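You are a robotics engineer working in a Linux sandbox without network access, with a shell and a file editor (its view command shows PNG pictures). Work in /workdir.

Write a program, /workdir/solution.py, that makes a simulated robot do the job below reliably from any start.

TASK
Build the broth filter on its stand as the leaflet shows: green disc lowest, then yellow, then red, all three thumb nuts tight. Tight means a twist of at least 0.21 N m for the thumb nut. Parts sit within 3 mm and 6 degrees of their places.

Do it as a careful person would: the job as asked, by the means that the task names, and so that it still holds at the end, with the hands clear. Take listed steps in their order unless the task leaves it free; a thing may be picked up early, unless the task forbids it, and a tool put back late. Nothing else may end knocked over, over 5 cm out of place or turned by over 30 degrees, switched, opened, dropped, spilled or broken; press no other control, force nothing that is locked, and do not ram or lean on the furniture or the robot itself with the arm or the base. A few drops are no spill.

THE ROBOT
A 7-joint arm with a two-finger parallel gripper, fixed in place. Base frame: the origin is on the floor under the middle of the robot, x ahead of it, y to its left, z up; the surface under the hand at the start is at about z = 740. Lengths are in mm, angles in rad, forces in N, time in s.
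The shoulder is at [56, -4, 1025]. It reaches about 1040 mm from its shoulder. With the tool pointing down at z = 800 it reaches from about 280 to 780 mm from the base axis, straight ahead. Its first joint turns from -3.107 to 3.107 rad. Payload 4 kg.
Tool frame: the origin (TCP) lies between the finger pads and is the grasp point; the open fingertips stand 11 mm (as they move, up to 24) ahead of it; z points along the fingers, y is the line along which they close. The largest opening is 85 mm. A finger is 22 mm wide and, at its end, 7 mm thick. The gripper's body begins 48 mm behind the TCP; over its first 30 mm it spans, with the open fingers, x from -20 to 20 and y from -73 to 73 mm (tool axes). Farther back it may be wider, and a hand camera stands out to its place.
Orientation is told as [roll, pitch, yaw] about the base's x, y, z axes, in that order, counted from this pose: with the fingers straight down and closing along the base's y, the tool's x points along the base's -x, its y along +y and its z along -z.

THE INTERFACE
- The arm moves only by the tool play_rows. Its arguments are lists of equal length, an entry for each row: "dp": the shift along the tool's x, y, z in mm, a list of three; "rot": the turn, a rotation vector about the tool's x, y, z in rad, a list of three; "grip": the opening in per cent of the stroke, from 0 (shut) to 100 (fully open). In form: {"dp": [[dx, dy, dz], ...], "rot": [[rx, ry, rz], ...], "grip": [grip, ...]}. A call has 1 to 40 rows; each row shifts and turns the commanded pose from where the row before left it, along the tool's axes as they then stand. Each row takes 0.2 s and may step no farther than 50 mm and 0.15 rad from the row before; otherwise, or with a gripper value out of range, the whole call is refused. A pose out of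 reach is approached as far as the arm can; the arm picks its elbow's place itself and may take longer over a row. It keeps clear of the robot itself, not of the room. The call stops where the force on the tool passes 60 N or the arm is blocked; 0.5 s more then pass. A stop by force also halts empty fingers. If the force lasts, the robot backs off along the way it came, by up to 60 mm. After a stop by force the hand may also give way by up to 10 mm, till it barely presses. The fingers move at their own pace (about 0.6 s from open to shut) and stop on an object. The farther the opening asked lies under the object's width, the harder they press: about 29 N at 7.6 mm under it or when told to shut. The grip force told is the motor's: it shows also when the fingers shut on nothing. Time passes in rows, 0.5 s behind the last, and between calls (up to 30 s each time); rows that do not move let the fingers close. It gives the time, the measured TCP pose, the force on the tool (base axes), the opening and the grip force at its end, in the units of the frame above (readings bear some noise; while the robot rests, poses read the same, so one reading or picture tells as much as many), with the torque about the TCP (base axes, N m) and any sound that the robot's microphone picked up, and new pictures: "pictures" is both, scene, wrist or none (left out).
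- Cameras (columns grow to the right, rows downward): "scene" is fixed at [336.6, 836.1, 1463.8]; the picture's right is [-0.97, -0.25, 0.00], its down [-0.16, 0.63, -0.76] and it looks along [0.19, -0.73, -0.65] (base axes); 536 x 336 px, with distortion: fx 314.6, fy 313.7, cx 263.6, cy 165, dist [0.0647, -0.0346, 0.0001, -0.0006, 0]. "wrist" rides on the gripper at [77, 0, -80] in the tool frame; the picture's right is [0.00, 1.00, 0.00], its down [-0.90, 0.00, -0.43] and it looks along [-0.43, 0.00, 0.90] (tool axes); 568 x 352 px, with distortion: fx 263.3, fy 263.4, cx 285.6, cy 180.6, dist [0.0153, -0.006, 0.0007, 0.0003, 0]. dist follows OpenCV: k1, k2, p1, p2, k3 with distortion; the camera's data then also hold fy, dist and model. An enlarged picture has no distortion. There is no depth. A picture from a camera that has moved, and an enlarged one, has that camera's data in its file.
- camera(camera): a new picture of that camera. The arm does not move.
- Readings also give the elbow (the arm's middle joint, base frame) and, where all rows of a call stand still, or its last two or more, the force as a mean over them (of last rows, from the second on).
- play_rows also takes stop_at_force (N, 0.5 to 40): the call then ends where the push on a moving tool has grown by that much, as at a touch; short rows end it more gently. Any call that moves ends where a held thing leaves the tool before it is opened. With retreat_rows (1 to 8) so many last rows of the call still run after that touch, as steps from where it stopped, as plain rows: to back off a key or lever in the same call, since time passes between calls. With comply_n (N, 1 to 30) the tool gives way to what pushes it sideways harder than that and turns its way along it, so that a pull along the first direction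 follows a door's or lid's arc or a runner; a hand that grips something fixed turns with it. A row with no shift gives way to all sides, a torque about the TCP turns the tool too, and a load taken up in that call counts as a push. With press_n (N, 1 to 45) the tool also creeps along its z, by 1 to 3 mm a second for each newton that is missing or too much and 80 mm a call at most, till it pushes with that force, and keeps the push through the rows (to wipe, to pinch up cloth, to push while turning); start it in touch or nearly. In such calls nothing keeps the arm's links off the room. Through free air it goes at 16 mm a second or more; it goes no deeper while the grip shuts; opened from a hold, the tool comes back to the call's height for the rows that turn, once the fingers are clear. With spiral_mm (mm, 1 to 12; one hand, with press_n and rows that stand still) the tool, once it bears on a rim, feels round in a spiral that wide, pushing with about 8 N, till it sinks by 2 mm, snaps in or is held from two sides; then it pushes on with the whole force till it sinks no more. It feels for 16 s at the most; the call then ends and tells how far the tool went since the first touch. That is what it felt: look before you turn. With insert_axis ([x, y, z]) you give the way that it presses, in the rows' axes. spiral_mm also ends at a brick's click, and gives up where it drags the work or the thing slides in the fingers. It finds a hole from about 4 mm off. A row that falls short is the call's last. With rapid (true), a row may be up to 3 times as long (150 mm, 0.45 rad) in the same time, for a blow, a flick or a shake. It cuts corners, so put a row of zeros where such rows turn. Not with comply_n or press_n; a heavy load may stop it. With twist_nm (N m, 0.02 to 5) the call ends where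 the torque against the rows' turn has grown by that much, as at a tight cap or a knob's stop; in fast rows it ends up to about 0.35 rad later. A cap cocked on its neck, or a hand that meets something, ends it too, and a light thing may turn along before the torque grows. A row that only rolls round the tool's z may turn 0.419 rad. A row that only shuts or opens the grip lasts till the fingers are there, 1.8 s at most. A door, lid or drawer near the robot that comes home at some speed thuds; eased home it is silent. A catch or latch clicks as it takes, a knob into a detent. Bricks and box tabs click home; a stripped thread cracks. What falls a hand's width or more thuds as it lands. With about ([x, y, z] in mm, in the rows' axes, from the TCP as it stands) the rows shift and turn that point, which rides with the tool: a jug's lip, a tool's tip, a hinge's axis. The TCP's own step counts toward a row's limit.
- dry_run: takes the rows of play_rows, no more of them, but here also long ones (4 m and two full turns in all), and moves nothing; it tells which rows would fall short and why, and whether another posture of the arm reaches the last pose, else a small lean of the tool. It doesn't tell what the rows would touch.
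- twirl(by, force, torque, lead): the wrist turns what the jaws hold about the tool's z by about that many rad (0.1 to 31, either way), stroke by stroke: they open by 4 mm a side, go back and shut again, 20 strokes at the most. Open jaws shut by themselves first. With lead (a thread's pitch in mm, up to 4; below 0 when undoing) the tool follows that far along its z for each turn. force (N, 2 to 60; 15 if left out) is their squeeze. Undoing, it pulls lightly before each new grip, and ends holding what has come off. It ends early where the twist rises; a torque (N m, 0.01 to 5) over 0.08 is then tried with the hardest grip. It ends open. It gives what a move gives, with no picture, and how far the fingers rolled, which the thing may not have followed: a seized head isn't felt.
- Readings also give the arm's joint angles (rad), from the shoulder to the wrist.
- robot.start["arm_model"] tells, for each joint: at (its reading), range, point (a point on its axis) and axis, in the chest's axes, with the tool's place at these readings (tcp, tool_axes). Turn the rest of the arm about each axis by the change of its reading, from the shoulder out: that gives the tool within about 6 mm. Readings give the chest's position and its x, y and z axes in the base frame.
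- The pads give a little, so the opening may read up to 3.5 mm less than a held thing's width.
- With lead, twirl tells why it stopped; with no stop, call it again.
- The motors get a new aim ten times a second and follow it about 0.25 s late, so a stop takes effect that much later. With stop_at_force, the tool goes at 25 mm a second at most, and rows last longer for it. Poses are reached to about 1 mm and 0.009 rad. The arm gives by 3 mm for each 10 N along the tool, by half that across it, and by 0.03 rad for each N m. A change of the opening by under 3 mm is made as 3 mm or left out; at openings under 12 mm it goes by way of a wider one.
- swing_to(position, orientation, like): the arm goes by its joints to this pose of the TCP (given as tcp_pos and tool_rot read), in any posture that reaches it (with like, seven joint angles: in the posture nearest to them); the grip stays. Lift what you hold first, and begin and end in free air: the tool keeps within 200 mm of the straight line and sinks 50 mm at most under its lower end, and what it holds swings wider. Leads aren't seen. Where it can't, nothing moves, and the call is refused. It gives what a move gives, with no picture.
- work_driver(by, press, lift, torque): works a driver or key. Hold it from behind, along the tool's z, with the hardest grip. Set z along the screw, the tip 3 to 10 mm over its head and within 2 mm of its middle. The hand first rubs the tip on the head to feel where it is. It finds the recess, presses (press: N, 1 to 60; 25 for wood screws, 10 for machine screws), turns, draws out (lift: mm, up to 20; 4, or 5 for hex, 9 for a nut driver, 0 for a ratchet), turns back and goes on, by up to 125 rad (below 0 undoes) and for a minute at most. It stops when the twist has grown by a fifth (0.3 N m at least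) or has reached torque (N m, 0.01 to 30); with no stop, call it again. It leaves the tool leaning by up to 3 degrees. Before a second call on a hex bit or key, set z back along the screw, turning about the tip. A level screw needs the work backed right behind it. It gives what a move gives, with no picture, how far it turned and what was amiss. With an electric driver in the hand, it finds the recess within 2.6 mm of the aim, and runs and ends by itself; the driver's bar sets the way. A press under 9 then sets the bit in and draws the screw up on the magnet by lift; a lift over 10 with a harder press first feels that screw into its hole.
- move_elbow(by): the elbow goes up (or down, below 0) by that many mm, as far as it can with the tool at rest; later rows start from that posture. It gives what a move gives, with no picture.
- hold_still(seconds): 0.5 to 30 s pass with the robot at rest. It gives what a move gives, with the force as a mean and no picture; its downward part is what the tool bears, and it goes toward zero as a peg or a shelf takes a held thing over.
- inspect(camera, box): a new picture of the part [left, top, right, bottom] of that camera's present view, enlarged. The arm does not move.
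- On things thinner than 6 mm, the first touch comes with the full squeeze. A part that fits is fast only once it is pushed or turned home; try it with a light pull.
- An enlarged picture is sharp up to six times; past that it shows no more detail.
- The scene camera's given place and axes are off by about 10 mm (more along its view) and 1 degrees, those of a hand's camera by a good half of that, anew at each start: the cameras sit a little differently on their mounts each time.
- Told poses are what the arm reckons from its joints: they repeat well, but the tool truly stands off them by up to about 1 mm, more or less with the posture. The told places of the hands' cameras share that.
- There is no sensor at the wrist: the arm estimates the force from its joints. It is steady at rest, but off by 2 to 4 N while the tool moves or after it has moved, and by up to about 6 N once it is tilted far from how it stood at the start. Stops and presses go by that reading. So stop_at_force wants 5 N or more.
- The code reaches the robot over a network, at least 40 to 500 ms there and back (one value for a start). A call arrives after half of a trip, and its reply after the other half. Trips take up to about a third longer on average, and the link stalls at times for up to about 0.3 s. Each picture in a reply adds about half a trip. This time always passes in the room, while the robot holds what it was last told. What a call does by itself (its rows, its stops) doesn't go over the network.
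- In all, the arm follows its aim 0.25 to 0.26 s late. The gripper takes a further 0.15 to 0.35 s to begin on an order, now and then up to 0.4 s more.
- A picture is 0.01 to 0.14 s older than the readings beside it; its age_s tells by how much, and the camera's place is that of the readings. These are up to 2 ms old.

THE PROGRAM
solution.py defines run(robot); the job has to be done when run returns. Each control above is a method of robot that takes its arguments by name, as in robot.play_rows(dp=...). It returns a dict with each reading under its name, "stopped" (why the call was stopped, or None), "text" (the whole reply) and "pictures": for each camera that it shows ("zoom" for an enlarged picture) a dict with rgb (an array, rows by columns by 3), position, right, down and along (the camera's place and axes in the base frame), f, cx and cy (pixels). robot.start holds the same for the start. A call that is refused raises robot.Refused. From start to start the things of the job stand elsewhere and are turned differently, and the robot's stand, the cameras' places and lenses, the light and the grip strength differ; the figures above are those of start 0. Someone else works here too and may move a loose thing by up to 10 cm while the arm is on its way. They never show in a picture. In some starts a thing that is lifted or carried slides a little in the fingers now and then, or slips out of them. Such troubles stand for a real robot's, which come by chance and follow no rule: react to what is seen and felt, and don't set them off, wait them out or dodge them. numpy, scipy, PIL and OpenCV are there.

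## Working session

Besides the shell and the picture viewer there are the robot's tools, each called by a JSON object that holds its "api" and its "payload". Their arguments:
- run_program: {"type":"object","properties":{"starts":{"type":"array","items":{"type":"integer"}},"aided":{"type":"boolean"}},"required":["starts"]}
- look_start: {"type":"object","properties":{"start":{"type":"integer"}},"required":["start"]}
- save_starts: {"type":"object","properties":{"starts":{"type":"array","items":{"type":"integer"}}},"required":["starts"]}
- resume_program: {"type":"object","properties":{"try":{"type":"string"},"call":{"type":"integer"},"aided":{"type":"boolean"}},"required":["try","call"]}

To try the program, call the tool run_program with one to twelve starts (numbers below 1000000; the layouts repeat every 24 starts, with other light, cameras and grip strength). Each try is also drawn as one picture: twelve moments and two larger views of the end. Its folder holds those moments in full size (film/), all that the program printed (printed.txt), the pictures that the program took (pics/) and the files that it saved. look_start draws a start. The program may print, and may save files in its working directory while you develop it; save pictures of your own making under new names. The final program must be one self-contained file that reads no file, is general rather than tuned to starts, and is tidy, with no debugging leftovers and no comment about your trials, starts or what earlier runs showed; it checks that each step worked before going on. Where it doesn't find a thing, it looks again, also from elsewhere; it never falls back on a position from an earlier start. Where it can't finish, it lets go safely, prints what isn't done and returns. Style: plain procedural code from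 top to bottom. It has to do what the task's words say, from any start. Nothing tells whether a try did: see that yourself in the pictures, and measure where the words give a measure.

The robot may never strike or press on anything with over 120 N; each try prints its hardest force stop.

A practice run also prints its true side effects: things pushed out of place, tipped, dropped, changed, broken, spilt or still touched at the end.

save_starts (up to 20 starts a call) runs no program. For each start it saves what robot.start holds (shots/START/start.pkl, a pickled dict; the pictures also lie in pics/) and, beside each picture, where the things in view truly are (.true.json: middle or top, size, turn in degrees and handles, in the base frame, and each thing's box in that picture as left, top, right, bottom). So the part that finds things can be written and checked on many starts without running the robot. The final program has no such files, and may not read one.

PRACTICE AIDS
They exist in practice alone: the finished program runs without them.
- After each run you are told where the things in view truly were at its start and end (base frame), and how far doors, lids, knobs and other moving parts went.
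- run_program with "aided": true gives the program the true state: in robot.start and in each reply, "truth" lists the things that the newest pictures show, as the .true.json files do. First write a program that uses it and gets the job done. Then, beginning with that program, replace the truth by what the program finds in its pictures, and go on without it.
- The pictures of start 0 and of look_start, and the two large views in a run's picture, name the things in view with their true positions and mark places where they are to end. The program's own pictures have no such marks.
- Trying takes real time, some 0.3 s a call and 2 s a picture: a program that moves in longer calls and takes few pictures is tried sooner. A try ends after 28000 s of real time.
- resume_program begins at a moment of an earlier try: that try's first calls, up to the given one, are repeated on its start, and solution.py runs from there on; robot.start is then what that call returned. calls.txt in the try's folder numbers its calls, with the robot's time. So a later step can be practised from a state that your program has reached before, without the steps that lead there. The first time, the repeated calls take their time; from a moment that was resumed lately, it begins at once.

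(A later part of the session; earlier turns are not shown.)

```bash
cd /workdir && cat src/e_find.py
```

```text
# ---------------------------------------------------------------- finding things

# Colours as log ratios of red to green and of green to blue, with the table's grey at zero.
HUES = {"red": (0.75, 0.03), "green": (-0.44, 0.37), "yellow": (0.16, 0.68), "blue": (-0.57, -0.41),
        "wood": (0.24, 0.37), "grey": (0.0, 0.02)}


def layers_of(view):
    """A picture's lightness and its likeness to each colour, and where the fingers leave it free."""
    rows, columns = view.rgb.shape[:2]
    pixels = np.stack(np.meshgrid(np.arange(1.5, columns, 4), np.arange(1.5, rows, 4)), -1)
    rays = np.dstack([(pixels - view.centre) / view.focal, np.ones(pixels.shape[:2])])
    free = cv2.resize(in_sight(view, apply(eye_of(view), 400 * rays)).astype(np.float32), (columns, rows))
    tone = np.log(cv2.GaussianBlur(view.rgb.astype(np.float32), (0, 0), 0.6) + 6)
    tone -= np.median(tone[free > 0.5][::7], axis=0)
    hue = cv2.GaussianBlur(tone[..., :2] - tone[..., 1:], (0, 0), 0.7)
    layers = {name: np.exp(-((hue - np.float32(at)) ** 2).sum(-1) / (2 * 0.17 ** 2)) for name, at in HUES.items()}
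    layers["light"] = np.clip(tone.mean(-1), -2.2, 0.7)
    layers["plate"] = layers["grey"] * np.clip(2 - np.abs(layers["light"] + 0.68) / 0.2, 0, 1)
    return layers, free


def chart_of(views, middle, reach, step):
    """A square map round a place, onto which the views are laid at any height."""
    ticks = np.arange(-reach, reach + step, step)
    return Record(views=views, layers=[layers_of(view) for view in views], step=step, laid={},
                  places=np.stack(np.meshgrid(middle[0] + ticks, middle[1] + ticks), -1))


def laid(chart, layer, height):
    """The sum of the views' layers on the level plane at a height, and how many views see each place."""
    if (layer, height) not in chart.laid:
        (x, y), total = chart.places[0, 0], 0
        plane = np.array([[chart.step, 0, x], [0, chart.step, y], [0, 0, TABLE + height], [0, 0, 1]])
        for view, (layers, free) in zip(chart.views, chart.layers):
            lens = np.array([[view.focal[0], 0, view.centre[0]], [0, view.focal[1], view.centre[1]], [0, 0, 1]])
            total = total + cv2.warpPerspective(
                np.dstack([layers[layer] * free, free]), lens @ inverse(eye_of(view))[:3] @ plane,
                chart.places.shape[:2], flags=cv2.INTER_LINEAR | cv2.WARP_INVERSE_MAP)
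        chart.laid[layer, height] = total
    return chart.laid[layer, height]


def offsets_of(chart, reach):
    """The offsets from a stencil's middle, as complex numbers."""
    ticks = np.arange(-np.ceil(reach / chart.step) - 1, np.ceil(reach / chart.step) + 2) * chart.step
    return ticks[None, :] + 1j * ticks[:, None]


def mean_under(chart, layer, height, stencil):
    """For each place, a layer's mean under a stencil; not a number where too little of it is seen."""
    sums = laid(chart, layer, height)
    stencil = (stencil / stencil.sum()).astype(np.float32)
    total = cv2.filter2D(sums, -1, stencil, borderType=cv2.BORDER_CONSTANT)
    covered = cv2.filter2D(np.minimum(sums[..., 1], 1), -1, stencil, borderType=cv2.BORDER_CONSTANT)
    return np.where(covered > 0.7, total[..., 0] / np.maximum(total[..., 1], 0.1), np.nan)


def band(chart, layer, height, inner, outer):
    """A layer's mean between two radii round each place."""
    at = offsets_of(chart, outer)
    stencil = np.clip(np.minimum(np.abs(at) - inner + (inner == 0) * 9, outer - np.abs(at)) / chart.step + 0.5, 0, 1)
    return mean_under(chart, layer, height, stencil)


def rim(chart, height, radius):
    """How much of a circle round each place shows as an edge."""
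    sums = laid(chart, "light", height)
    light = sums[..., 0] / np.maximum(sums[..., 1], 0.1)
    slope = (cv2.Sobel(light, -1, 1, 0) + 1j * cv2.Sobel(light, -1, 0, 1)) / 8
    edge = slope ** 2 / (np.abs(slope) ** 2 + 0.03 ** 2)
    at = offsets_of(chart, radius + 4)
    stencil = np.exp(-0.5 * ((np.abs(at) - radius) / chart.step) ** 2)
    stencil = stencil * np.exp(2j * np.angle(at)) / stencil.sum()
    return cv2.filter2D(edge.real, -1, stencil.real) + cv2.filter2D(edge.imag, -1, stencil.imag)


def three_ears(chart, ear):
    """From a map of single ears: the weakest of three round each place, and the heading of one."""
    ear = cv2.dilate(np.nan_to_num(ear, nan=0).astype(np.float32), np.ones((3, 3), np.uint8))
    best, headings = np.full_like(ear, -1), np.zeros_like(ear)
    for heading in np.radians(np.arange(0, 120, 2)):
        steps = np.round(apply(turn(Z * heading), RODS) / chart.step).astype(int)
        score = np.min([np.roll(ear, (-y, -x), (0, 1)) for x, y, _ in steps], axis=0)
        headings[score > best], best = heading, np.maximum(score, best)
    return best, headings


def oblong(chart, layer, height, length, width):
    """How well a rectangle of a layer stands out round each place, and the heading of its length."""
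    at, scores = offsets_of(chart, np.hypot(length, width) / 2 + 30), []
    headings = np.radians(np.arange(0, 180, 6))
    for heading in headings:
        local = at * np.exp(-1j * heading)
        outside = np.maximum(np.abs(local.real) - length / 2, np.abs(local.imag) - width / 2)
        inner = np.minimum(mean_under(chart, layer, height, outside < 0),
                           mean_under(chart, layer, height, (outside < 0) & (outside > -16)))
        scores.append(inner - mean_under(chart, layer, height, (outside > 0) & (outside < 20)))
    scores = np.nan_to_num(scores, nan=-1)
    return scores.max(0), headings[scores.argmax(0)]


def likeness(chart, kind, floor):
    """For each place, how much it looks like a part standing at height floor (1 is clearly), and its heading."""
    def mean(layer, height, inner, outer):
        return band(chart, layer, floor + height, inner, outer)

    heading = np.zeros(chart.places.shape[:2])
    if kind in ("green", "yellow", "red"):
        signs = [(mean(kind, 24, 31, 37) - mean(kind, 13, 0, 20)) / 0.35, mean("grey", 13, 0, 16) / 0.4]
    elif kind == "ring":
        wall = mean("light", 12, 33, 41)
        signs = [(mean("light", 2, 0, 20) - wall) / 0.45, (mean("light", 9, 52, 60) - wall) / 0.45,
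                 mean("grey", 12, 33, 41) / 0.5]
    elif kind == "hopper":
        ear, heading = three_ears(chart, mean("blue", 22, 6, 11))
        signs = [mean("blue", 50, 33, 43) / 0.5, ear / 0.35]
    elif kind == "funnel":
        top = mean("light", 11, 6.5, 10.5)
        ear, heading = three_ears(chart, top - np.maximum(mean("light", 10, 0, 3.5), mean("light", 4, 16, 21)))
        signs = [ear / 0.2, (mean("light", 18, 8, 35) - mean("light", 5, 44, 60)) / 0.2]
    elif kind == "beaker":
        inside = mean("light", 82, 20, 27)
        signs = [rim(chart, floor + 82, 29.5) / 0.45, (mean("light", 82, 29, 33) - inside) / 0.12,
                 mean("grey", 82, 0, 36) / 0.6, (inside + 1.4) / 0.4]
    elif kind == "sleeve":
        top = mean("light", 85, 6, 8.5)
        signs = [(top - mean("light", 85, 0, 3)) / 0.6, (top + 0.9) / 0.4]
    elif kind == "stand":
        signs, heading = oblong(chart, "plate", floor + PLATE_TOP, 160, 180)
        signs = [signs / 0.4]
    else:
        signs, heading = oblong(chart, "wood", floor + BLOCK_TOP, *BLOCK)
        signs = [signs / 0.4]
    signs = np.nan_to_num(signs, nan=0)
    return np.minimum(signs.min(0), 1.3) * (0.8 + 0.1 * np.clip(signs[0], 0, 4)), heading


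def candidates(chart, kind, floor=0.0, least=0.5):
    """The likeliest places of a kind of part, best first, as (likeness, pose)."""
    score, heading = likeness(chart, kind, floor)
    chart.laid = {}
    size = 2 * int((18 if kind == "sleeve" else 50) / chart.step) + 1
    score = score.astype(np.float32)
    peaks = np.nonzero((score >= cv2.dilate(score, np.ones((size, size), np.uint8))) & (score > least))
    found = [(score[at], shift([*chart.places[at], TABLE + floor]) @ turn(Z * heading[at])) for at in zip(*peaks)]
    return sorted(found, key=lambda one: -one[0])


def best_views(views, kind, pose, count):
    """Those views that show most of a part, nearest first."""
    cloud = apply(pose, SHAPES[kind].cloud)
    worth = [in_sight(view, cloud).mean() ** 3 * view.focal[0] / np.linalg.norm(eye_of(view)[:3, 3] - pose[:3, 3])
             for view in views]
    return [views[i] for i in np.argsort(worth)[::-1][:count] if worth[i] > 0.3 * max(worth)]


def fit_standing(views, kind, pose, reach):
    """The pose of a part that stands upright within reach of a pose, and how well its edges fit."""
    spin = 0.1 if kind in ("funnel", "hopper", "stand", "block") else 0
    if kind != "stand" or reach < 8:
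        pose = best_shift(views[0], kind, pose, reach)
    for blur in (2.5, 1.0) if spin else ():
        trials = np.array([pose @ shift([x * blur, y * blur, 0]) @ turn(Z * a * blur / 70)
                           for x in range(-4, 5) for y in range(-4, 5) for a in range(-4, 5)])
        pose = trials[sum(edge_scores(view, kind, pose, trials, 0.7 * blur) for view in views).argmax()]
    return fit(views, kind, pose, [3, 3, 0, 0, 0, spin])


def is_taken(pose, radius, others):
    """Whether a round part at a pose would lie within one of some other things."""
    for other in others:
        local = apply(inverse(other.pose), pose[:3, 3])
        if other.kind == "block":
            inside = np.all(np.abs(local[:2]) < np.array(BLOCK) / 2 + radius * 0.3) and local[2] < BLOCK_TOP / 2
        else:
            part = SHAPES[other.kind]
            inside = (np.linalg.norm(part.cloud[:, :2] - local[:2], axis=1).min() < 0.75 * radius
                      or any(np.linalg.norm((local - b.at)[:2]) < b.outline[:, 0].max() for b in part.bodies))
        if inside:
            return True
    return False


def spot(chart, kind, known, count):
    """Up to count things of a kind that a chart shows besides the known ones. Sleeves stand on their block."""
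    block, found = [thing for thing in known if thing.kind == "block"], []
    floor = BLOCK_TOP if kind == "sleeve" else 0.0
    for score, pose in candidates(chart, kind, floor):
        if (not 250 < np.linalg.norm(pose[:2, 3]) < 980 or is_taken(pose, 9 if floor else 30, known)
                or (floor and not is_taken(shift(-Z * floor) @ pose, 0, block))):
            continue
        for guess in [pose @ turn(Z * half) @ shift(-X * 15) for half in (0, np.pi)] if kind == "stand" else [pose]:
            views = best_views(chart.views, kind, guess, 3)
            guess, quality = fit_standing(views, kind, guess, 2 * chart.step + 2)
            if kind == "stand":
                trials = np.array([shift([x, y, 0]) @ guess for x in range(-6, 7, 2) for y in range(-6, 7, 2)])
                quality = np.mean([edge_scores(view, "rods", guess, trials, 1).max() for view in views]) + quality / 4
            found.append(loose(kind, guess, worth=score * quality))
        if len(found) >= count + 4:
            break
    return best_of([thing for thing in found if thing.worth > 0.33], 14)[:count]


def best_of(things, spacing):
    """Some finds, best first, without those that a better one stands in the way of."""
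    chosen = []
    for thing in sorted(things, key=lambda thing: -thing.worth):
        if not is_taken(thing.pose, spacing, chosen):
            chosen.append(thing)
    return chosen


# ---------------------------------------------------------------- finding things that lie anyhow

TILTS = {"sleeve": (0, 90), "beaker": (0, 90, 180), "hopper": (0, 25, 100, 180), "funnel": (0, 25, 155, 180),
         "nut": (0, 30, 60, 90, 120, 150, 180)}


def size_of(kind):
    return np.hypot(SHAPES[kind].radius, SHAPES[kind].height / 2)


def flipped(kind, pose):
    """The pose of a part that lies in the same place the other way up."""
    return pose @ shift(Z * SHAPES[kind].height) @ turn(X * np.pi)


def point_under(view, pixel, height):
    eye = eye_of(view)
    ray = eye[:3, :3] @ np.r_[(pixel - view.centre) / view.focal, 1]
    return eye[:3, 3] + ray * (height - eye[2, 3]) / min(ray[2], -0.05)


def floors_at(point):
    """The heights of the level tops that a thing may rest on round a point."""
    if point[2] > TABLE + 70:
        return [point[2]]
    floors = [TABLE]
    for thing in things_of("block") + things_of("stand"):
        local = apply(inverse(thing.pose), point)[:2]
        if thing.kind == "block":
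            top, outside = BLOCK_TOP, (np.abs(local) - np.array(BLOCK) / 2).max()
        else:
            top, outside = PLATE_TOP, (np.abs(local - PLATE_CORNERS.mean(0)[:2]) - [80, 90]).max()
        floors = floors * int(outside > -24) + [TABLE + top] * int(outside < 12)
    return floors


def strangers(view, kind):
    """Places where a photo shows something of a part's size that no known thing accounts for, with a score."""
    free = layers_of(view)[1]
    for thing in now.things:
        for body in SHAPES[thing.kind].bodies:
            rims = np.vstack([body.at + circle(radius + 2, height, 16) for radius, height in body.outline])
            pixels = np.clip(project(view, apply(thing.pose, rims)), -4000, 4000).astype(np.int32)
            cv2.fillConvexPoly(free, cv2.convexHull(pixels), 0)
    du, dv = slopes_of(view, 1)
    strength = (du ** 2 + dv ** 2).sum(-1)
    weight = cv2.erode(free, np.ones((3, 3))) / (strength + max(0.04, 40 * np.median(strength)))
    middle = point_under(view, view.centre, TABLE)
    sigma = 0.5 * size_of(kind) * view.focal[0] / np.linalg.norm(middle - eye_of(view)[:3, 3])
    uu, uv, vv = (cv2.GaussianBlur((a * b).sum(-1) * weight, (0, 0), sigma) for a, b in ((du, du), (du, dv), (dv, dv)))
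    corner = (uu + vv) / 2 - np.hypot((uu - vv) / 2, uv)
    peaks = (corner >= cv2.dilate(corner, np.ones((2 * int(1.5 * sigma) + 1,) * 2))) & (corner > 0.02)
    alone = corner - 0.9 * cv2.GaussianBlur(corner, (0, 0), 4 * sigma)
    found = []
    for at in zip(*np.nonzero(peaks)):
        point = point_under(view, np.array(at[::-1], float), TABLE + 0.4 * size_of(kind))
        outside = (now.area[:, :2] @ point[:2] + now.area[:, 2]).max()
        if outside < 190 and 240 < np.linalg.norm(point[:2]) < 1000:
            found.append((alone[at] * (1 - max(0, outside) / 500), point))
    return sorted(found, key=lambda one: -one[0])


def has_its_colour(view, kind, pose, table):
    """Whether a picture shows a part's colour where it would lie; table is the tone of the bare table."""
    radius, low, high = {"washer": (8, 2, 6), "nut": (10, 7, 14), "ring": (39, 4, 14), "hopper": (35, 10, 40),
                         "funnel": (33, 5, 20), "beaker": (25, 20, 70), "sleeve": (6, 10, 75)}.get(kind, (34, 6, 20))
    points = apply(pose, np.vstack([circle(radius, height, 24) for height in (low, high)]))
    points = points[in_sight(view, points)]
    if len(points) < 12:
        return False
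    tone = np.median(sample(np.log(view.rgb.astype(np.float32) + 6), project(view, points)), axis=0) - table
    hue = tone[:2] - tone[1:]
    nearest = min(HUES, key=lambda name: np.linalg.norm(hue - HUES[name]))
    if kind in ("green", "yellow", "red", "hopper"):
        return nearest == {"hopper": "blue"}.get(kind, kind)
    low, high = {"washer": (-0.25, 9), "funnel": (-0.25, 9), "nut": (-9, 0.15), "ring": (-9, -0.3)}.get(kind, (-9, 9))
    return nearest in ("grey", "wood") and low < tone.mean() < high


def match(view, kind, point, reach):
    """The attitude and place at which a part fits a picture best round a point, and how certain that is."""
    size, guesses = size_of(kind), []
    ticks = np.linspace(-reach, reach, 11)
    shifts = np.array([shift([x, y, 0]) for x in ticks for y in ticks])
    for floor in floors_at(point):
        place = point_under(view, project(view, point), floor + 0.4 * size) if point[2] > floor else point
        for tilt in np.radians(TILTS.get(kind, (0, 30, 60, 90))):
            count = max(1, round((16 if size > 30 else 12) * np.sin(tilt)))
            for heading in np.arange(count) * 2 * np.pi / count:
                for spin in np.radians(range(0, 120, 60 if count > 1 else 12) if kind in EARED else [0]):
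                    pose = turn(Z * heading) @ turn(Y * tilt) @ turn(Z * spin)
                    pose = rested(kind, shift(place - middle_of(kind, pose)) @ pose, floor)
                    scores = edge_scores(view, kind, pose, shifts @ pose, max(0.13 * reach, 0.09 * size))
                    guesses.append((scores.max(), count == 1, shifts[scores.argmax()] @ pose, floor))
    guesses.sort(key=lambda guess: -guess[0])
    best = (-1, None)
    for _, level, pose, floor in guesses[:5] + [guess for guess in guesses[5:] if guess[1]][:3]:
        spreads = [0.17 * size] * 2 + [0] + [0 if level else 0.16] * 2 + [0.16 * (kind in EARED or not level)]
        pose, score = home_in(view, kind, pose, np.eye(4), spreads, floor)
        score = (score + certainty(view, kind, pose)) / 2 + 0.06 * level + 0.06 * (pose[2, 2] > 0)
        best = max(best, (score, pose), key=lambda one: one[0])
    pose = flipped(kind, best[1]) if kind in SYMMETRIC and best[1][2, 2] < 0 else best[1]
    return pose, certainty(view, kind, pose)
```

```bash
cd /workdir && cat src/f_look.py src/g_grasp.py
```

```text
# ---------------------------------------------------------------- looking round

FAN_STEP = np.radians(20)
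BIG = ("red", "green", "yellow", "hopper", "funnel", "block", "stand", "ring", "beaker")


def azimuth_of(point):
    return np.arctan2(point[1] - now.shoulder[1], point[0] - now.shoulder[0])


def widen_area(things):
    """Adds things to the area that is known to be free of walls."""
    now.spread = np.vstack([now.spread] + [apply(t.pose, SHAPES[t.kind].cloud)[::3, :2] for t in things])
    base = circle(220, 0, 12)[:, :2] + now.shoulder[:2]
    now.area = ConvexHull(np.vstack([now.spread, base])).equations


def overview_pose(azimuth):
    out = apply(turn(Z * azimuth), X * 430)
    return shift(now.shoulder * [1, 1, 0] + out + Z * (TABLE + 400)) @ hand_axes(azimuth, 0.54)


def outlooks(target, distances, count, lowest=0.0):
    """Safe tool poses from which the camera sees a point, from ways as different as may be."""
    points, options = obstacles(), []
    for distance in distances:
        for swivel in np.radians([0, 45, -45, 85, -85, 120, -120]):
            for pitch in (0.44, 0.7, 0.15):
                axes = hand_axes(azimuth_of(target) + swivel, pitch)
                pose = shift(target - apply(axes @ CAMERA, [0, -0.1 * distance, distance])) @ axes
                q = posture(pose)
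                if (q is not None and pose[2, 3] > lowest and overhang(pose, now.gap) < 30
                        and clearance(pose, now.gap, points, q, load_points()) > 35):
                    options.append(pose)
    chosen = options[:1]
    while chosen and len(chosen) < min(count, len(options)):
        chosen.append(max(options, key=lambda p: min(np.linalg.norm(turn_between(p, c)) for c in chosen)))
    return sorted(chosen, key=lambda p: posture(p)[6])


def landmarks(view):
    """Rough places of the things in a photo that are the easiest to see."""
    middle, found = point_under(view, view.centre, TABLE), []
    fine, coarse = chart_of([view], middle, 600, 3.0), chart_of([view], middle, 600, 6.0)
    for kind in ("red", "green", "yellow", "hopper", "funnel", "ring", "block"):
        chart, least = coarse if kind == "block" else fine, 1.18 if kind in ("ring", "block") else 0.5
        for score, pose in candidates(chart, kind, 0, least)[:6]:
            pose = home_in(view, kind, pose, np.eye(4), [3, 3, 0, 0, 0, 0.03])[0]
            if 250 < np.linalg.norm(pose[:2, 3]) < 980 and certainty(view, kind, pose) > 0.33:
                found.append(loose(kind, pose, worth=score))
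    return found


def sweep():
    """Photos from above, over as wide a fan as the things that they show, and wider while some are missing."""
    views, seen, visited, wanted = [], [], [], [round(azimuth_of(now.pose[:3, 3]) / FAN_STEP)]
    while wanted:
        visited.append(min(wanted, key=lambda k: abs(k * FAN_STEP - azimuth_of(now.pose[:3, 3]))))
        travel(overview_pose(visited[-1] * FAN_STEP))
        views.append(photo())
        seen, marks = seen + landmarks(views[-1]), []
        for kind in sorted({mark.kind for mark in seen}):
            marks += [mark for mark in best_of(seen, 45) if mark.kind == kind][:NEEDED.get(kind, 1)]
        steps = [azimuth_of(mark.pose[:3, 3]) / FAN_STEP for mark in marks] or [1]
        right = min(steps) - 0.4 - all(mark.kind != "block" for mark in marks)
        wanted = [k for k in range(-5, 7) if right < k < max(steps) + 0.4 + (len(marks) < 8) and k not in visited]
    return views, marks


def align_camera(views, marks):
    """Corrects the camera's place on the hand so that all views agree on where some things are."""
    sightings, tops = [], [Z * (SHAPES[mark.kind].height - 9) for mark in marks]
    for (i, mark), view in product(enumerate(marks), views):
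        if in_sight(view, apply(mark.pose, SHAPES[mark.kind].cloud)).mean() > 0.9:
            pose, quality = fit_standing([view], mark.kind, mark.pose, 14 if mark.kind == "rods" else 28)
            if quality > 0.35:
                sightings.append((i, view, project(view, apply(pose, tops[i]))))

    def errors(unknowns):
        now.mount = shift(unknowns[:3]) @ turn(unknowns[3:6] / 500)
        places = [apply(m.pose, top) + [*moved, 0] for m, top, moved in zip(marks, tops, unknowns[6:].reshape(-1, 2))]
        return np.concatenate([(project(view, places[i]) - pixel) * now.lens.focal / view.focal
                               for i, view, pixel in sightings] + [unknowns[:6] / [12, 12, 24, 12, 12, 12], unknowns / 99])

    errors(least_squares(errors, np.zeros(6 + 2 * len(marks)), loss="soft_l1", f_scale=0.4).x)
    now.doubt = 1.5


def take_stock(views, kinds, middle, reach):
    """Adds the things of some kinds that are still missing and that the views show round a place."""
    for kind in kinds:
        if missing(kind):
            chart = chart_of(views, middle, reach, 5.0 if kind in ("stand", "block") else 2.0)
            now.things += spot(chart, kind, now.things, missing(kind))


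def set_stand(pose):
    """Notes where the stand is, with all that sits on it."""
    now.stand.pose = pose
    for thing in now.things:
        if thing.seat is not None:
            thing.pose = pose @ thing.seat


def stand_views():
    return [look_at("stand", now.stand.pose, 8) for _ in visits(outlooks(apply(now.stand.pose, Z * 215), (270, 240, 320), 4))]


def study_stand(views):
    """Measures the stand in views from several sides, and with it the camera's place once more."""
    if not views:
        raise Trouble("the stand cannot be looked at")
    pose, _ = fit_standing(views, "stand", now.stand.pose, 20)
    for _ in range(3):
        pose, quality = fit(views, "stand", pose, [2, 2, 0, 0.001, 0.001, 0.02], None, [1, 1, 1] + [0.003] * 3)
    if quality < 0.25:
        raise Trouble("the stand could not be measured")
    set_stand(pose)


def look_at(kind, pose, margin):
    return close_up(apply(pose, SHAPES[kind].cloud), margin)


def missing(kind):
    return NEEDED.get(kind, 1) - len(things_of(kind))


def proposals(view, kind, least):
    """Where a photo may show a missing part, likeliest first."""
    places = [point for score, point in strangers(view, kind) if score > least][:14 if size_of(kind) < 30 else 6]
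    if kind in BIG + ("sleeve",):
        chart = chart_of([view], point_under(view, view.centre, TABLE), 400, 2.0)
        places = [middle_of(kind, thing.pose) for thing in spot(chart, kind, now.things, 2)] + places
    return places


def confirm(thing):
    """Looks at a find from a second side. Tells whether it shows there as well."""
    kind, view = thing.kind, look_at(thing.kind, thing.pose, 14)
    tilting = 0 if abs(thing.pose[2, 2]) > 0.9999 else 0.06
    pose = best_shift(view, kind, thing.pose, 8)
    pose = home_in(view, kind, pose, np.eye(4), [1, 1, 0, tilting, tilting, 0.02 + tilting])[0]
    thing.pose = between(thing.pose, pose, [0.5])[0]
    return certainty(view, kind, pose) > 0.43


def search(kinds, least, places):
    """Adds the missing things of some kinds that are seen from here and then again from another side."""
    view, finds = photo(), []
    table = np.median(np.log(view.rgb[::4, ::4].reshape(-1, 3) + 6.0), axis=0)
    for point in list(places) + proposals(view, kinds[0], least):
        wanted = [kind for kind in kinds if missing(kind) > sum(thing.kind == kind for thing in finds)]
        if wanted and not any(np.linalg.norm(middle_of(t.kind, t.pose) - point) < 1.5 * size_of(t.kind) for t in finds):
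            reach = 6 + 0.6 * size_of(wanted[0])
            zoom = close_up(point[None], reach + size_of(wanted[0]) + 6)
            matches = [(kind, *match(zoom, kind, point, reach)) for kind in wanted]
            matches = [m for m in matches if m[2] > 0.43 and has_its_colour(view, m[0], m[1], table)
                       and not is_known(m[0], m[1], now.things + finds)]
            if matches:
                finds.append(loose(*max(matches, key=lambda m: m[2])[:2]))
    if finds:
        middle = np.mean([thing.pose[:3, 3] for thing in finds], axis=0)
        others = sorted(outlooks(middle, (400, 460, 340), 4, TABLE + 200), key=lambda other: 20 * np.linalg.norm(
            turn_between(now.pose, other)) - min(apart(other @ CAMERA, now.pose @ CAMERA), 220))
        for _ in visits(others[:2]):
            found = [thing for thing in finds if confirm(thing)]
            finds = [thing for thing in finds if all(thing is not other for other in found)]
            now.things += found
            widen_area(found)
            if not finds:
                break


def is_known(kind, pose, things):
    return any(np.linalg.norm(middle_of(kind, pose) - middle_of(t.kind, t.pose)) < 14 for t in things if t.kind in NEEDED)


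def hunt(kinds, far):
    """Looks for missing parts round where one was last seen, and if far is set over all the table."""
    kind = kinds[0]
    near = now.last_seen.get(kind, (things_of("block") + [now.stand])[0].pose[:3, 3])
    grid = np.stack(np.meshgrid(np.arange(-700, 900, 200.0), np.arange(-800, 900, 200.0), [TABLE]), -1).reshape(-1, 3)
    grid = grid[cKDTree(now.spread).query(grid[:, :2])[0] < 120]
    targets = [near] + sorted(grid, key=lambda point: np.linalg.norm(point - near)) * far
    tops = [middle_of(t.kind, t.pose)[2] + SHAPES[t.kind].height / 2 for t in now.things
            if t.seat is not None and apart(t.pose, now.stand.pose) < 20]
    places = [now.stand.pose[:3, 3] * [1, 1, 0] + Z * (max(tops) - 3)] if tops and kind in BIG else []
    before = len(now.things)
    for number, target in enumerate(targets):
        on_stand = places if number == 0 and apart(shift(near), now.stand.pose) < 130 else []
        for _ in visits(outlooks(target, (400, 460, 340), 1 if number else 3, TABLE + 200)):
            search(kinds, 0.08 if size_of(kind) < 30 else 0.015, on_stand)
            if not any(missing(kind) for kind in kinds):
                break
        if len(now.things) > before:
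            return True
    return False


def find_stand():
    """Measures the stand anew, and looks for it round its place if it has been moved."""
    try:
        return study_stand(stand_views())
    except Trouble:
        views = [photo() for _ in visits(outlooks(now.stand.pose[:3, 3], (520, 480), 3, TABLE + 340))]
    for view in views:
        view.covers = []
    for found in spot(chart_of(views, now.stand.pose[:3, 3], 300, 5.0), "stand", [], 1):
        set_stand(found.pose)
    study_stand(stand_views())


def survey():
    """Finds the things on the table and calibrates the hand's camera on them."""
    move(shift(Z * max(0, TABLE + 400 - now.pose[2, 3])) @ now.pose)
    now.things, now.mount, now.doubt = [], np.eye(4), 10.0
    swing(overview_pose(round(azimuth_of(now.pose[:3, 3]) / FAN_STEP) * FAN_STEP))
    views, marks = sweep()
    if len(marks) < 4:
        raise Trouble("the parts were not found")
    widen_area(marks)
    middle = np.mean([mark.pose[:3, 3] for mark in marks], axis=0)
    views += [photo() for _ in visits(outlooks(middle, (480, 440), 3, TABLE + 320))]
    align_camera(views, [mark for mark in marks if mark.kind in SYMMETRIC])
    take_stock(views, BIG, middle, 660)
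    widen_area(now.things)
    if not things_of("stand"):
        raise Trouble("the stand was not found")
    now.stand = things_of("stand")[0]
    near = stand_views()
    align_camera(views + near, [t for t in now.things if t.kind in SYMMETRIC] + [loose("rods", now.stand.pose)])
    study_stand(near)
    for block in things_of("block"):
        near = [photo() for _ in visits(outlooks(block.pose[:3, 3], (400, 460), 3, TABLE + 200))]
        take_stock(near or views, ["sleeve"], block.pose[:3, 3], 130)
    for kinds in [(kind,) for kind in BIG + ("sleeve",) if kind in GRIPS] + [("washer", "nut")]:
        while any(missing(kind) for kind in kinds) and hunt(kinds, True):
            pass


# ---------------------------------------------------------------- choosing grasps

def grip(width, opening, tip, waist, offset=0.0, roll=0.0, pitch=0.0):
    """How a part is taken: the heights on it of the fingertips and of the pinch, and for a wall its radius."""
    return Record(width=width, opening=opening, tip=tip, waist=waist, offset=offset, roll=roll, pitch=pitch)


GRIPS = {"sleeve": grip(18, 40, 50, 60, pitch=-0.7), "beaker": grip(64, 82, 60, 60), "funnel": grip(72, 85, 13, 19),
         "green": grip(72, 85, 12, 15), "yellow": grip(72, 85, 12, 15), "red": grip(72, 85, 12, 15),
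         "ring": grip(6.5, 22, 11.6, 13, offset=38.2), "hopper": grip(5, 22, 37, 46, offset=35.1, roll=0.245),
         "washer": grip(22, 33, 0.5, 4), "nut": grip(28, 40, 6.5, 10.5)}
SWIVEL = 0.83
ON_RODS = {"sleeve": 0.0, "washer": 0.0, "nut": 0.0, "funnel": 0.0, "hopper": 11.0}


def grasp_of(kind, side, lean):
    """The tool's pose in a part's frame, with the camera toward the part's x and the pads centred on the part."""
    hold = GRIPS[kind]
    pitch = hold.pitch + lean
    slope, bite = abs(np.tan(pitch)) + 1e-6, min(15, 0.6 * (SHAPES[kind].height - hold.tip))
    from_corner = (min(bite / slope, 22 / np.cos(pitch) - bite * slope) - bite * slope) / 2
    tip = [np.sign(pitch) * (11 * np.cos(pitch) - from_corner), side * hold.offset, hold.tip + 11 * abs(np.sin(pitch))]
    return shift(tip) @ turn(-X * side * hold.roll) @ hand_axes(0, pitch) @ shift(-Z * tip_reach(hold.width))


def hand_cost(poses, gap, points):
    """How ill the hand fits at some poses: out of reach, near things, or out toward a wall."""
    cost = 0.0
    for pose in poses:
        q = posture(pose)
        if q is None or apply(pose, hand_corners(gap))[:, 2].min() < TABLE:
            return np.inf
        room = clearance(pose, gap, points, q)
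        if room < 1.5:
            return np.inf
        cost = max(cost, max(0, 18 - room) ** 2 / 25 + max(0, overhang(pose, gap) - 25) ** 2 / 70
                   + 0.15 * q[6] ** 2 + 0.5 * q[4] ** 2 + 20 * max(0, 0.45 - q[3]))
    return cost


def entry_height(kind, seat):
    """How far over its seat a part begins to bear on the rods or on what lies under it."""
    return ROD_TOP - ON_RODS[kind] - seat[2, 3] if kind in ON_RODS else 6.0 if kind == "beaker" else 7.5


def wrench_heading(seat):
    """The hand's heading at a nut's rod that keeps both fingers as far from the hopper as can be."""
    heading = heading_of(now.stand.pose) + np.arctan2(seat[1, 3], seat[0, 3])
    return heading if np.cos(heading - azimuth_of((now.stand.pose @ seat)[:3, 3])) > 0 else heading + np.pi


def best_seating(kind, seat, in_hand, points):
    """The cost of seating a part that is held so, and the seat turned as suits the hand best."""
    spins = np.radians(np.arange(0, 360, 120 if kind in EARED else 10))
    entry, options = entry_height(kind, seat), []
    heights = (0, entry / 2, entry + 25)
    if kind == "nut":
        spins = [wrench_heading(seat) + SWIVEL - heading_of(now.stand.pose @ seat @ inverse(in_hand))]
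        heights = (entry, entry + 25)
    for spin in spins:
        pose = now.stand.pose @ seat @ turn(Z * spin) @ inverse(in_hand)
        way = [shift(Z * up) @ pose for up in heights]
        options.append((hand_cost(way, GRIPS[kind].opening, points), seat @ turn(Z * spin)))
    return min(options, key=lambda option: option[0])


def choose_grasp(thing, seat):
    """The best tool pose in an upright thing's frame, and whether it serves to seat the thing as well."""
    kind, points, picks = thing.kind, obstacles([thing]), []
    for lean in (0, 0.14, -0.14, 0.28, -0.28, 0.45, -0.45, 0.62, -0.62):
        for side in (1, -1) if GRIPS[kind].offset else (1,):
            for spin in range(0, 360, 10):
                grasp = turn(Z * np.radians(spin)) @ grasp_of(kind, side, lean)
                way = [thing.pose @ grasp, shift(Z * 45) @ thing.pose @ grasp]
                cost = hand_cost(way, GRIPS[kind].opening, points) + 14 * abs(lean)
                cost += sum(8 for tried in thing.tried if is_near(grasp, tried, 40))
                if cost < np.inf:
                    picks.append((cost, grasp, (lean, side, spin % 120 if kind in EARED else 0)))
    if not picks:
        raise Trouble(f"the {kind} cannot be reached")
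    picks.sort(key=lambda pick: pick[0])
    best, seatings = (picks[0][0] + 14, picks[0][1], False), {}
    for cost, grasp, hold in picks:
        if cost < best[0] and abs(hold[0]) <= (0 if kind == "nut" else 0.3):
            if hold not in seatings:
                seatings[hold] = best_seating(kind, seat, inverse(grasp), points)[0]
            if cost + seatings[hold] < best[0]:
                best = (cost + seatings[hold], grasp, True)
    return best[1:]


def righting_grasp(thing):
    """The best tool pose, in the frame of a thing that does not stand upright, for setting it upright."""
    kind, hold, points, picks = thing.kind, GRIPS[thing.kind], obstacles([thing]), []
    own = apply(thing.pose, SHAPES[kind].cloud)
    for pose in [thing.pose] + [flipped(kind, thing.pose)] * int(kind in SYMMETRIC and tilt_of(thing.pose) > 1.2):
        axis, over = pose[:3, 2], tilt_of(pose) > 2.8
        waist = apply(pose, Z * (SHAPES[kind].height - hold.waist if over and hold.waist > 30 else hold.waist))
        for heading in np.arctan2(axis[1], axis[0]) + np.arange(0, 2 * np.pi, np.pi / 8 if over else np.pi):
            for pitch, side in product(np.arange(-1.05, 1.1, 0.15), (1, -1) if hold.offset else (0,)):
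                axes = hand_axes(heading, pitch)
                lean = np.arccos(np.clip(-axes[:3, 2] @ axis, -1, 1))
                for depth, aside in product((8, 5, 2.5), (0, 4, -4, 7, -7)):
                    tool = shift(waist) @ axes @ shift([aside, side * hold.offset, depth - tip_reach(hold.width)])
                    cost = (6 * pitch ** 2 + 6 * min(lean, 1) ** 2 + 25 * max(0, lean - 0.8) + 25 / depth ** 2
                            + aside ** 2 / 16 + sum(8 for tried in thing.tried if is_near(pose @ tried, tool, 20)))
                    picks.append((cost, tool, pose))
    best = (np.inf, None, None)
    for cost, tool, pose in sorted(picks, key=lambda pick: pick[0]):
        way = [tool @ shift(-Z * back) for back in (0, 12, 30)]
        if cost < best[0] and min(clearance(step, hold.opening, own) for step in way) > 1:
            best = min(best, (cost + hand_cost(way, hold.opening, points), tool, pose), key=lambda pick: pick[0])
    if best[1] is None:
        raise Trouble(f"the {kind} cannot be reached as it lies")
    thing.pose = best[2]
    return inverse(thing.pose) @ best[1]


def putting_down(place):
    """The tool's pose that puts the held thing on a place of the table, as nearly upright as the hand allows."""
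    kind, points, options = now.held.kind, obstacles(), []
    for spin in np.radians(np.arange(0, 360, 15)):
        upright = turn(Z * spin) @ inverse(now.in_hand)
        lean = np.pi - tilt_of(upright)
        for allowed in {min(lean, most) for most in (0.6, 0.8, 0.95, 1.1)}:
            pose = turn(unit(np.cross(upright[:3, 2], -Z)) * (lean - allowed)) @ upright
            part = pose @ now.in_hand
            pose = rested(kind, shift(place[:3, 3] - middle_of(kind, part)) @ part, TABLE) @ inverse(now.in_hand)
            corners = np.vstack([hand_corners(GRIPS[kind].width), hand_corners(GRIPS[kind].opening)])
            drop = max(0, TABLE + 0.5 - apply(pose, corners)[:, 2].min())
            pose = shift(Z * drop) @ pose
            cost = hand_cost([pose, shift(Z * 45) @ pose], GRIPS[kind].opening, points)
            options.append((cost + 60 * (lean - allowed) + drop, pose))
    cost, pose = min(options, key=lambda option: option[0])
    if cost == np.inf:
        raise Trouble(f"the {kind} cannot be put down")
    return pose


def free_place(thing):
    """A pose on the table, among the places where the parts lay, that is clear and easy to reach."""
    points, table = obstacles([thing]), ConvexHull(now.spread).equations
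    grid = np.stack(np.meshgrid(np.arange(-600, 800, 15.0), np.arange(-800, 800, 15.0)), -1).reshape(-1, 2)
    grid = grid[(grid @ table[:, :2].T + table[:, 2]).max(1) < -SHAPES[thing.kind].radius - 20]
    room = cKDTree(points[:, :2]).query(grid)[0] - SHAPES[thing.kind].radius
    tall = cKDTree(apply(now.stand.pose, RODS)[:, :2]).query(grid)[0]
    span = np.linalg.norm(grid - now.shoulder[:2], axis=1)
    cost = (3 * np.maximum(0, 70 - room) + np.maximum(0, 170 - tall) + np.maximum(0, np.abs(span - 510) - 70)
            + 0.05 * np.linalg.norm(grid - thing.pose[:2, 3], axis=1))
    return shift([*grid[cost.argmin()], TABLE])
```

```bash
cd /workdir && cat src/h_skills.py src/i_nuts.py src/z_run.py
```

```text
# ---------------------------------------------------------------- picking and placing


def sight(thing, reach):
    """Measures a loose thing anew. Tells whether it is still about where it was."""
    kind, view = thing.kind, look_at(thing.kind, thing.pose, reach + 3)
    pose, quality = fit_standing([view], kind, thing.pose, reach)
    if quality > 0.2:
        thing.pose = pose
    return quality > 0.2


def check_hold():
    """Raises Trouble where the fingers no longer hold the thing."""
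    thing, width = now.held, GRIPS[now.held.kind].width
    if not max(1.0, width - 5.5) < now.gap < width + 5:
        now.held, thing.pose = None, now.pose @ now.in_hand
        forget(thing)
        raise Trouble(f"the {thing.kind} is not in the fingers")


def measure_hold(view=None):
    """Measures how the held thing lies in the fingers. Only a clear turn in them is believed."""
    check_hold()
    kind, pose = now.held.kind, now.pose @ now.in_hand
    size = max(SHAPES[kind].radius, SHAPES[kind].height / 2)
    view = view or look_at(kind, pose, 12)
    pose = fit([view], kind, pose, [0.1, 1, 0.1, 0, 0, 0], now.pose)[0]
    guesses = [best_shift(view, kind, pose, 9, (now.pose[:3, 0], now.pose[:3, 2])),
               home_in(view, kind, pose, now.pose, [3, 0.3, 3, 0, 0.15, 0])[0]]
    for _ in range(2):
        pivot = shift(middle_of(kind, pose) - now.pose[:3, 3]) @ now.pose
        fits = [fit([view], kind, guess, [2, 0.7, 1, 0.01, 0.06, 0.06 if kind in EARED else 0.005], pivot)
                for guess in guesses]
        guesses = [pose for pose, _ in fits]
    pose, quality = fits[1] if fits[1][1] > fits[0][1] + 0.06 else fits[0]
    if np.linalg.norm(turn_between(now.pose @ now.as_taken, pose)) * size < 1.3:
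        taken = now.pose @ now.as_taken
        pose = shift(middle_of(kind, pose) - middle_of(kind, taken)) @ taken
        pose, quality = fit([view], kind, pose, [2, 0.7, 1, 0, 0, 0], now.pose)
    now.in_hand = inverse(now.pose) @ pose
    return quality


def pick(thing, seat):
    """Takes a thing. Tells whether it is held in a way that serves to seat it."""
    kind, hold = thing.kind, GRIPS[thing.kind]
    if tilt_of(thing.pose) < 0.25:
        grasp, serves = choose_grasp(thing, seat)
        back = Z * (SHAPES[kind].height - hold.tip + 8)
    else:
        grasp, serves = righting_grasp(thing), False
        back = -(thing.pose @ grasp)[:3, 2] * (30 if size_of(kind) < 30 or hold.offset else 50)
    thing.tried.append(grasp)
    now.opening = hold.opening
    near = shift(back) @ thing.pose @ grasp
    over = raised(near, near[2, 3] + 32)
    travel(near if over is None else over)
    for reach in (min(20, 3 + 0.5 * size_of(kind)), 3):
        if not sight(thing, reach):
            forget(thing)
            raise Trouble(f"the {kind} is not where it was")
        if reach > 3:
            move(shift(back) @ thing.pose @ grasp)
    if feel_to(thing.pose @ grasp, 9) and not is_near(now.pose, thing.pose @ grasp, 2):
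        move(shift(back) @ now.aim)
        raise Trouble(f"the fingers met something beside the {kind}")
    set_gap(0)
    now.held = thing
    now.in_hand = now.as_taken = inverse(now.pose) @ thing.pose
    check_hold()
    if kind == "sleeve" and abs(thing.pose[2, 3] - TABLE - BLOCK_TOP) < 4:
        now.things.append(loose("peg", thing.pose))
    rise(35, 15.0)
    measure_hold()
    return serves


def let_go():
    """Opens the fingers where the held thing now rests, and draws the hand up."""
    thing, hold, now.held = now.held, GRIPS[now.held.kind], None
    thing.pose, thing.tried = now.pose @ now.in_hand, []
    set_gap(min(hold.opening, hold.width + 13))
    rise(SHAPES[thing.kind].height - hold.tip + 25, 25.0)


def set_down():
    """Puts the held thing on a free place of the table, upright if the hold allows."""
    thing = now.held
    place = free_place(thing)
    travel(shift(Z * 30) @ putting_down(place))
    measure_hold()
    move(shift(Z * 8) @ putting_down(place))
    feel_to(shift(-Z * 0.5) @ putting_down(place), 7, 4.0)
    let_go()
    if tilt_of(thing.pose) > 0.5:
        forget(thing)
    thing.pose = shift([*middle_of(thing.kind, thing.pose)[:2], TABLE]) @ turn(Z * heading_of(thing.pose))


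def sight_seat(kind, seat, reach):
    """Measures anew what the held thing is to go onto, and corrects the stand's place by it."""
    below = [t for t in now.things if t.seat is not None and t.kind != "sleeve"]
    if kind in ON_RODS:
        mark, local = "rods", np.eye(4)
        shown = np.vstack([np.array(RODS) + Z * h for h in (ROD_TOP, ROD_TOP - 25)])
    elif kind == "beaker":
        mark, local, shown = "stand", np.eye(4), circle(60, PLATE_TOP, 12)
    else:
        top = max(below, key=lambda t: t.seat[2, 3])
        mark, local, shown = top.kind, top.seat, apply(top.seat, circle(42, SHAPES[top.kind].height, 12))
    held = apply(now.pose @ now.in_hand, SHAPES[kind].cloud)
    view = close_up(np.vstack([apply(now.stand.pose, shown), held]), 9)
    measure_hold(view)
    pose = best_shift(view, mark, now.stand.pose @ local, reach)
    pose, quality = fit([view], mark, pose, [2, 2, 0, 0, 0, 0.01 if kind in EARED else 0])
    if quality < 0.15:
        raise Trouble("the stand is not where it was")
    set_stand(pose @ inverse(local))


def seat_held(seat):
    """Brings the held thing over its seat and lowers it till it rests there. Returns the seat as it is turned."""
    kind, entry = now.held.kind, entry_height(now.held.kind, seat)
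    cost, seat = best_seating(kind, seat, now.in_hand, obstacles())
    if cost == np.inf:
        raise Trouble(f"the {kind} cannot be seated as it is held")

    def over(height):
        return now.stand.pose @ shift(Z * height) @ seat @ inverse(now.in_hand)

    def height():
        return (now.pose @ now.in_hand)[2, 3] - (now.stand.pose @ seat)[2, 3]

    travel(over(entry + 25))
    for _ in range(3):
        sight_seat(kind, seat, 5)
        if is_near(now.aim, over(entry + 25), 3):
            break
        move(over(entry + 25))
    move(over(entry + 12))
    move(over(entry + 4))
    feel_to(over(entry - (5.5 if kind == "nut" else 9)), 8, 3.0)
    if height() > entry - 2.8:
        play([now.aim] * 2, press_n=8, spiral_mm=5, insert_axis=(-now.pose[2, :3]).tolist())
        now.aim = now.pose
    if height() < entry - 2.8 and kind != "nut" and height() > 0.5:
        feel_to(over(-3), 13, 5.0)
    if height() > (entry - 2.8 if kind == "nut" else 3):
        raise Trouble(f"the {kind} did not go down to its seat")
    return seat


def sits(kind, seat, least):
    """Whether a look shows a part on its seat."""
    place = now.stand.pose @ seat
    view = look_at(kind, place, 8)
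    pose, quality = fit([view], kind, best_shift(view, kind, place, 2), [2, 2, 1, 0.03, 0.03, 0])
    off = np.linalg.norm(middle_of(kind, pose) - middle_of(kind, place))
    return quality > least and off < 3 and tilt_of(pose) < 0.04 + 1 / size_of(kind)


# ---------------------------------------------------------------- the thumb nuts

LEAD = 1.35 / (2 * np.pi)
NUT_SEAT = PLATE_TOP + 231.0
NUT_OPEN = 35.0
TWIST = 0.3


def wrench_pose(nut, swivel, rise=0.0):
    """The tool's pose at a nut on its rod, at a height that serves all along the thread."""
    place = apply(now.stand.pose, [*nut.seat[:2, 3], NUT_SEAT + 1.0 + rise]) + nut.offset
    return shift(place) @ turn(Z * (wrench_heading(nut.seat) + swivel)) @ grasp_of("nut", 1, 0)


def roll_rows(nut, start, end):
    return [wrench_pose(nut, swivel) for swivel in np.linspace(start, end, int(abs(end - start) / 0.23) + 2)[1:]]


def sight_nut(nut, reach):
    """Measures a nut on its rod from both ends of a stroke. Returns how far it is over its washer."""
    hopper, views = things_of("hopper")[0], []
    shown = np.vstack([apply(t.pose, SHAPES[t.kind].cloud) for t in (nut, hopper)])
    rise = max(0.0, now.aim[2, 3] - wrench_pose(nut, 0)[2, 3])
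    if now.opening != NUT_OPEN:
        set_gap(NUT_OPEN)
    for swivel in (-SWIVEL, SWIVEL):
        if not is_near(now.aim, wrench_pose(nut, swivel, rise), 6):
            move(wrench_pose(nut, swivel, rise))
        views.append(close_up(shown, 5))
    pose = best_shift(views[1], "hopper", hopper.pose, 5)
    for _ in range(2):
        pose, quality = fit(views, "hopper", pose, [2, 2, 1, 0.002, 0.002, 0.02])
    if quality < 0.2:
        raise Trouble("the stand is not where it was")
    stand = pose @ inverse(hopper.seat)
    set_stand(shift([*stand[:2, 3], TABLE]) @ turn(Z * heading_of(stand)))
    seen = best_shift(views[1], "nut", stand @ nut.seat, reach, (Z, now.pose[:3, 1] * 1.5 / reach))
    for _ in range(2):
        seen, quality = fit(views, "nut", seen, [1.5, 1.5, 1.5, 0, 0, 0])
    if quality < 0.22:
        raise Trouble("the nut is not on its rod")
    nut.seat[2, 3] = (inverse(stand) @ seen)[2, 3]
    nut.pose = now.stand.pose @ nut.seat
    nut.offset = (seen[:3, 3] - nut.pose[:3, 3]) * [1, 1, 0]
    return nut.seat[2, 3] - NUT_SEAT


def check_nut(stopped=None):
    if stopped or not 24 < now.gap < 31:
        raise Trouble("the fingers lost the nut on its rod")


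def turn_on(nut, strokes):
    """Turns a nut on by some strokes, which are short so that the fingers clear the hopper. Ends holding it."""
    forth, back = roll_rows(nut, SWIVEL, -SWIVEL), roll_rows(nut, -SWIVEL, SWIVEL)
    move(back[-1])
    for done in range(0, strokes, 2):
        count, skip = min(2, strokes - done), 0 if done else 1 + len(back)
        poses = ([forth[-1]] + back + [back[-1]] + forth) * count
        gaps = ([NUT_OPEN] * (1 + len(back)) + [0.0] * (1 + len(forth))) * count
        check_nut(play(poses[skip:], gaps[skip:]))


def run_down(nut):
    """Turns a nut down its thread till it meets its washer, but no farther: one nut alone would tilt the hopper."""
    for _ in range(6):
        strokes = min(16, round((sight_nut(nut, 3) - 0.2) / (2 * SWIVEL * LEAD)))
        if strokes > 0:
            turn_on(nut, strokes)
            nut.seat[2, 3] -= strokes * 2 * SWIVEL * LEAD
            nut.pose = now.stand.pose @ nut.seat
        if strokes < 5:
            return
    raise Trouble("a nut does not go down its thread")


def start_nut(seat):
    """Gives the held nut its first turn on the rod, and leaves it there."""
    nut, rod = now.held, now.stand.pose @ seat
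    play([rod @ shift(-Z * LEAD * angle) @ turn(-Z * angle) @ inverse(rod) @ now.aim
          for angle in np.linspace(0, 2 * SWIVEL, 15)[1:]])
    nut.seat, nut.offset = shift([*seat[:2, 3], ROD_TOP - 6]), np.zeros(3)
    now.held, nut.pose = None, now.stand.pose @ nut.seat
    return nut


def leave_nut():
    set_gap(NUT_OPEN)
    rise(26)


def holds_twist(nut):
    """Takes a nut anew and tries to turn it on. Tells whether it withstood the twist."""
    back = roll_rows(nut, -SWIVEL, SWIVEL)
    check_nut(play([now.aim] + back + [back[-1]], [NUT_OPEN] * (1 + len(back)) + [0.0]))
    stopped = play(roll_rows(nut, SWIVEL, -SWIVEL), twist_nm=TWIST)
    check_nut()
    return bool(stopped)


def tighten():
    """Draws the nuts down in turn, till all three withstand the twist one after the other."""
    nuts, in_a_row = [nut for nut in things_of("nut") if nut.seat is not None], 0
    for visit in range(24):
        nut = nuts[visit % 3]
        travel(wrench_pose(nut, -SWIVEL, 22))
        sight_nut(nut, 2.5)
        turn_on(nut, 2 if visit < 3 else 1)
        in_a_row = in_a_row + 1 if holds_twist(nut) else 0
        leave_nut()
        if in_a_row == 3:
            return
    raise Trouble("the nuts did not get tight")


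# ---------------------------------------------------------------- the job

def begin(robot):
    vars(now).clear()
    now.robot, now.things, now.last_seen, now.held, now.in_hand = robot, [], {}, None, None
    now.mount, now.doubt, now.slopes, now.opening = np.eye(4), 10.0, [], STROKE
    now.spread, now.area = np.zeros((0, 2)), np.array([[1.0, 0, -2000]])
    note(robot.start)
    learn_arm(robot.start)
    now.lens = view_of(robot.start["pictures"]["wrist"])


def steps():
    """The parts in the order of the leaflet, each with its seat in the stand's frame."""
    order = [("sleeve", rod + Z * PLATE_TOP) for rod in RODS] + [("beaker", Z * RECESS_FLOOR)]
    level = PLATE_TOP + 85
    for kind in ("funnel", "green", "yellow", "red"):
        order += [(kind, Z * level), ("ring", Z * (level + 18.3))]
        level += 29
    order.append(("hopper", Z * level))
    order += [("washer", rod + Z * (level + 21.3)) for rod in RODS] + [("nut", rod + Z * NUT_SEAT) for rod in RODS]
    return [(kind, shift(place)) for kind, place in order]


def back_off():
    """Goes straight up till the hand and its load are over the things near them."""
    points = obstacles()
    near = points[np.linalg.norm(points[:, :2] - now.pose[:2, 3], axis=1) < 110, 2]
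    hand = hand_corners(now.gap) if now.held is None else np.vstack([hand_corners(now.gap), load_points()])
    if now.held is None and now.opening == 0:
        set_gap(now.gap + 8)
    rise(max(20, near.max(initial=TABLE + 40) + 20 - apply(now.pose, hand)[:, 2].min()))


def look_again(place):
    """Checks the stand and the loose things round a place, and looks for those that have gone."""
    if apart(place, now.stand.pose) < 200:
        find_stand()
    near = [t for t in now.things if t.kind in GRIPS and t.seat is None and t is not now.held
            and apart(t.pose, place) < 150]
    for _ in visits(outlooks(place[:3, 3] * [1, 1, 0] + Z * TABLE, (400, 460, 340), 3, TABLE + 200) if near else ()):
        near = [thing for thing in near if not sight(thing, 6)]
        if not near:
            break
    for thing in near:
        forget(thing)
        hunt((thing.kind,), False)


def is_in_place(kind, seat, least):
    """Whether a part is seen on its seat from one of two sides."""
    poses = outlooks(middle_of(kind, now.stand.pose @ seat), (260, 300, 220), 2)
    return any(sits(kind, seat, least) for _ in visits(poses))


def take(kind, seat):
    """Gets a part of a kind into the fingers, so that it can be seated."""
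    for _ in range(5):
        if not any(thing.seat is None for thing in things_of(kind)) and not hunt((kind,), True):
            raise Trouble(f"no {kind} was found")
        thing = min((t for t in things_of(kind) if t.seat is None),
                    key=lambda t: apart(t.pose, shift(now.shoulder)) + 300 * len(t.tried))
        if pick(thing, seat):
            return
        set_down()
    raise Trouble(f"the {kind} could not be taken in a way that serves")


def put(seat):
    """Seats the held thing and checks that it is there."""
    thing, seat = now.held, seat_held(seat)
    if thing.kind == "nut":
        start_nut(seat)
        run_down(thing)
        return leave_nut()
    let_go()
    thing.seat, thing.pose = seat, now.stand.pose @ seat
    if not sits(thing.kind, seat, 0.15) and not is_in_place(thing.kind, seat, 0.15):
        forget(thing)
        raise Trouble(f"the {thing.kind} is not on its seat")


def recover(kind, seat, attempt):
    """Gets clear after a mishap and takes in how things are now. Tells whether the part is in place after all."""
    place = now.pose
    back_off()
    for thing in things_of(kind):
        if thing.seat is not None and apart(thing.seat, seat) < 5 and abs(thing.seat[2, 3] - seat[2, 3]) < 14:
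            find_stand()
            return resume_nut(thing)
    if now.held is not None and attempt % 2:
        set_down()
    look_again(place)
    if missing(kind) and apart(place, now.stand.pose @ seat) < 60 and kind != "nut" and is_in_place(kind, seat, 0.3):
        now.things.append(loose(kind, now.stand.pose @ seat))
        now.things[-1].seat = seat
        return True
    return False


def resume_nut(nut):
    """Goes on with a nut that was started on its rod. Tells whether it is there and has gone down."""
    now.opening = NUT_OPEN
    travel(wrench_pose(nut, -SWIVEL, 22))
    try:
        run_down(nut)
    except Trouble:
        forget(nut)
        return False
    finally:
        leave_nut()
    return True


def carry_out(kind, seat):
    """Does one step of the leaflet, with new attempts after mishaps."""
    for attempt in range(7):
        try:
            if attempt and recover(kind, seat, attempt - 1):
                return
            if now.held is None:
                take(kind, seat)
            return put(seat)
        except Trouble as trouble:
            print(f"{kind}: {trouble}")
    raise Trouble(f"the {kind} could not be put in place")


def persist(task, *arguments):
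    """Runs a task, and after a mishap gets clear and runs it again."""
    for _ in range(2):
        try:
            return task(*arguments)
        except Trouble as trouble:
            print(trouble)
            back_off()
            if hasattr(now, "stand") and task is not survey:
                find_stand()
    return task(*arguments)


def withdraw():
    """Puts down what is held and takes the hand clear of everything."""
    try:
        back_off()
        if now.held is not None:
            set_down()
        travel(overview_pose(azimuth_of(now.pose[:3, 3])))
    except Trouble as trouble:
        print(f"The hand could not be parked: {trouble}")


def run(robot):
    begin(robot)
    left = steps()
    try:
        persist(survey)
        while left:
            carry_out(*left[0])
            left.pop(0)
        persist(tighten)
        print("The filter is built and all three nuts are tight.")
    except (Trouble, robot.Refused) as trouble:
        print(f"Stopped: {trouble}. Not done: {''.join(kind + ', ' for kind, _ in left)}tightening the nuts.")
    withdraw()
```

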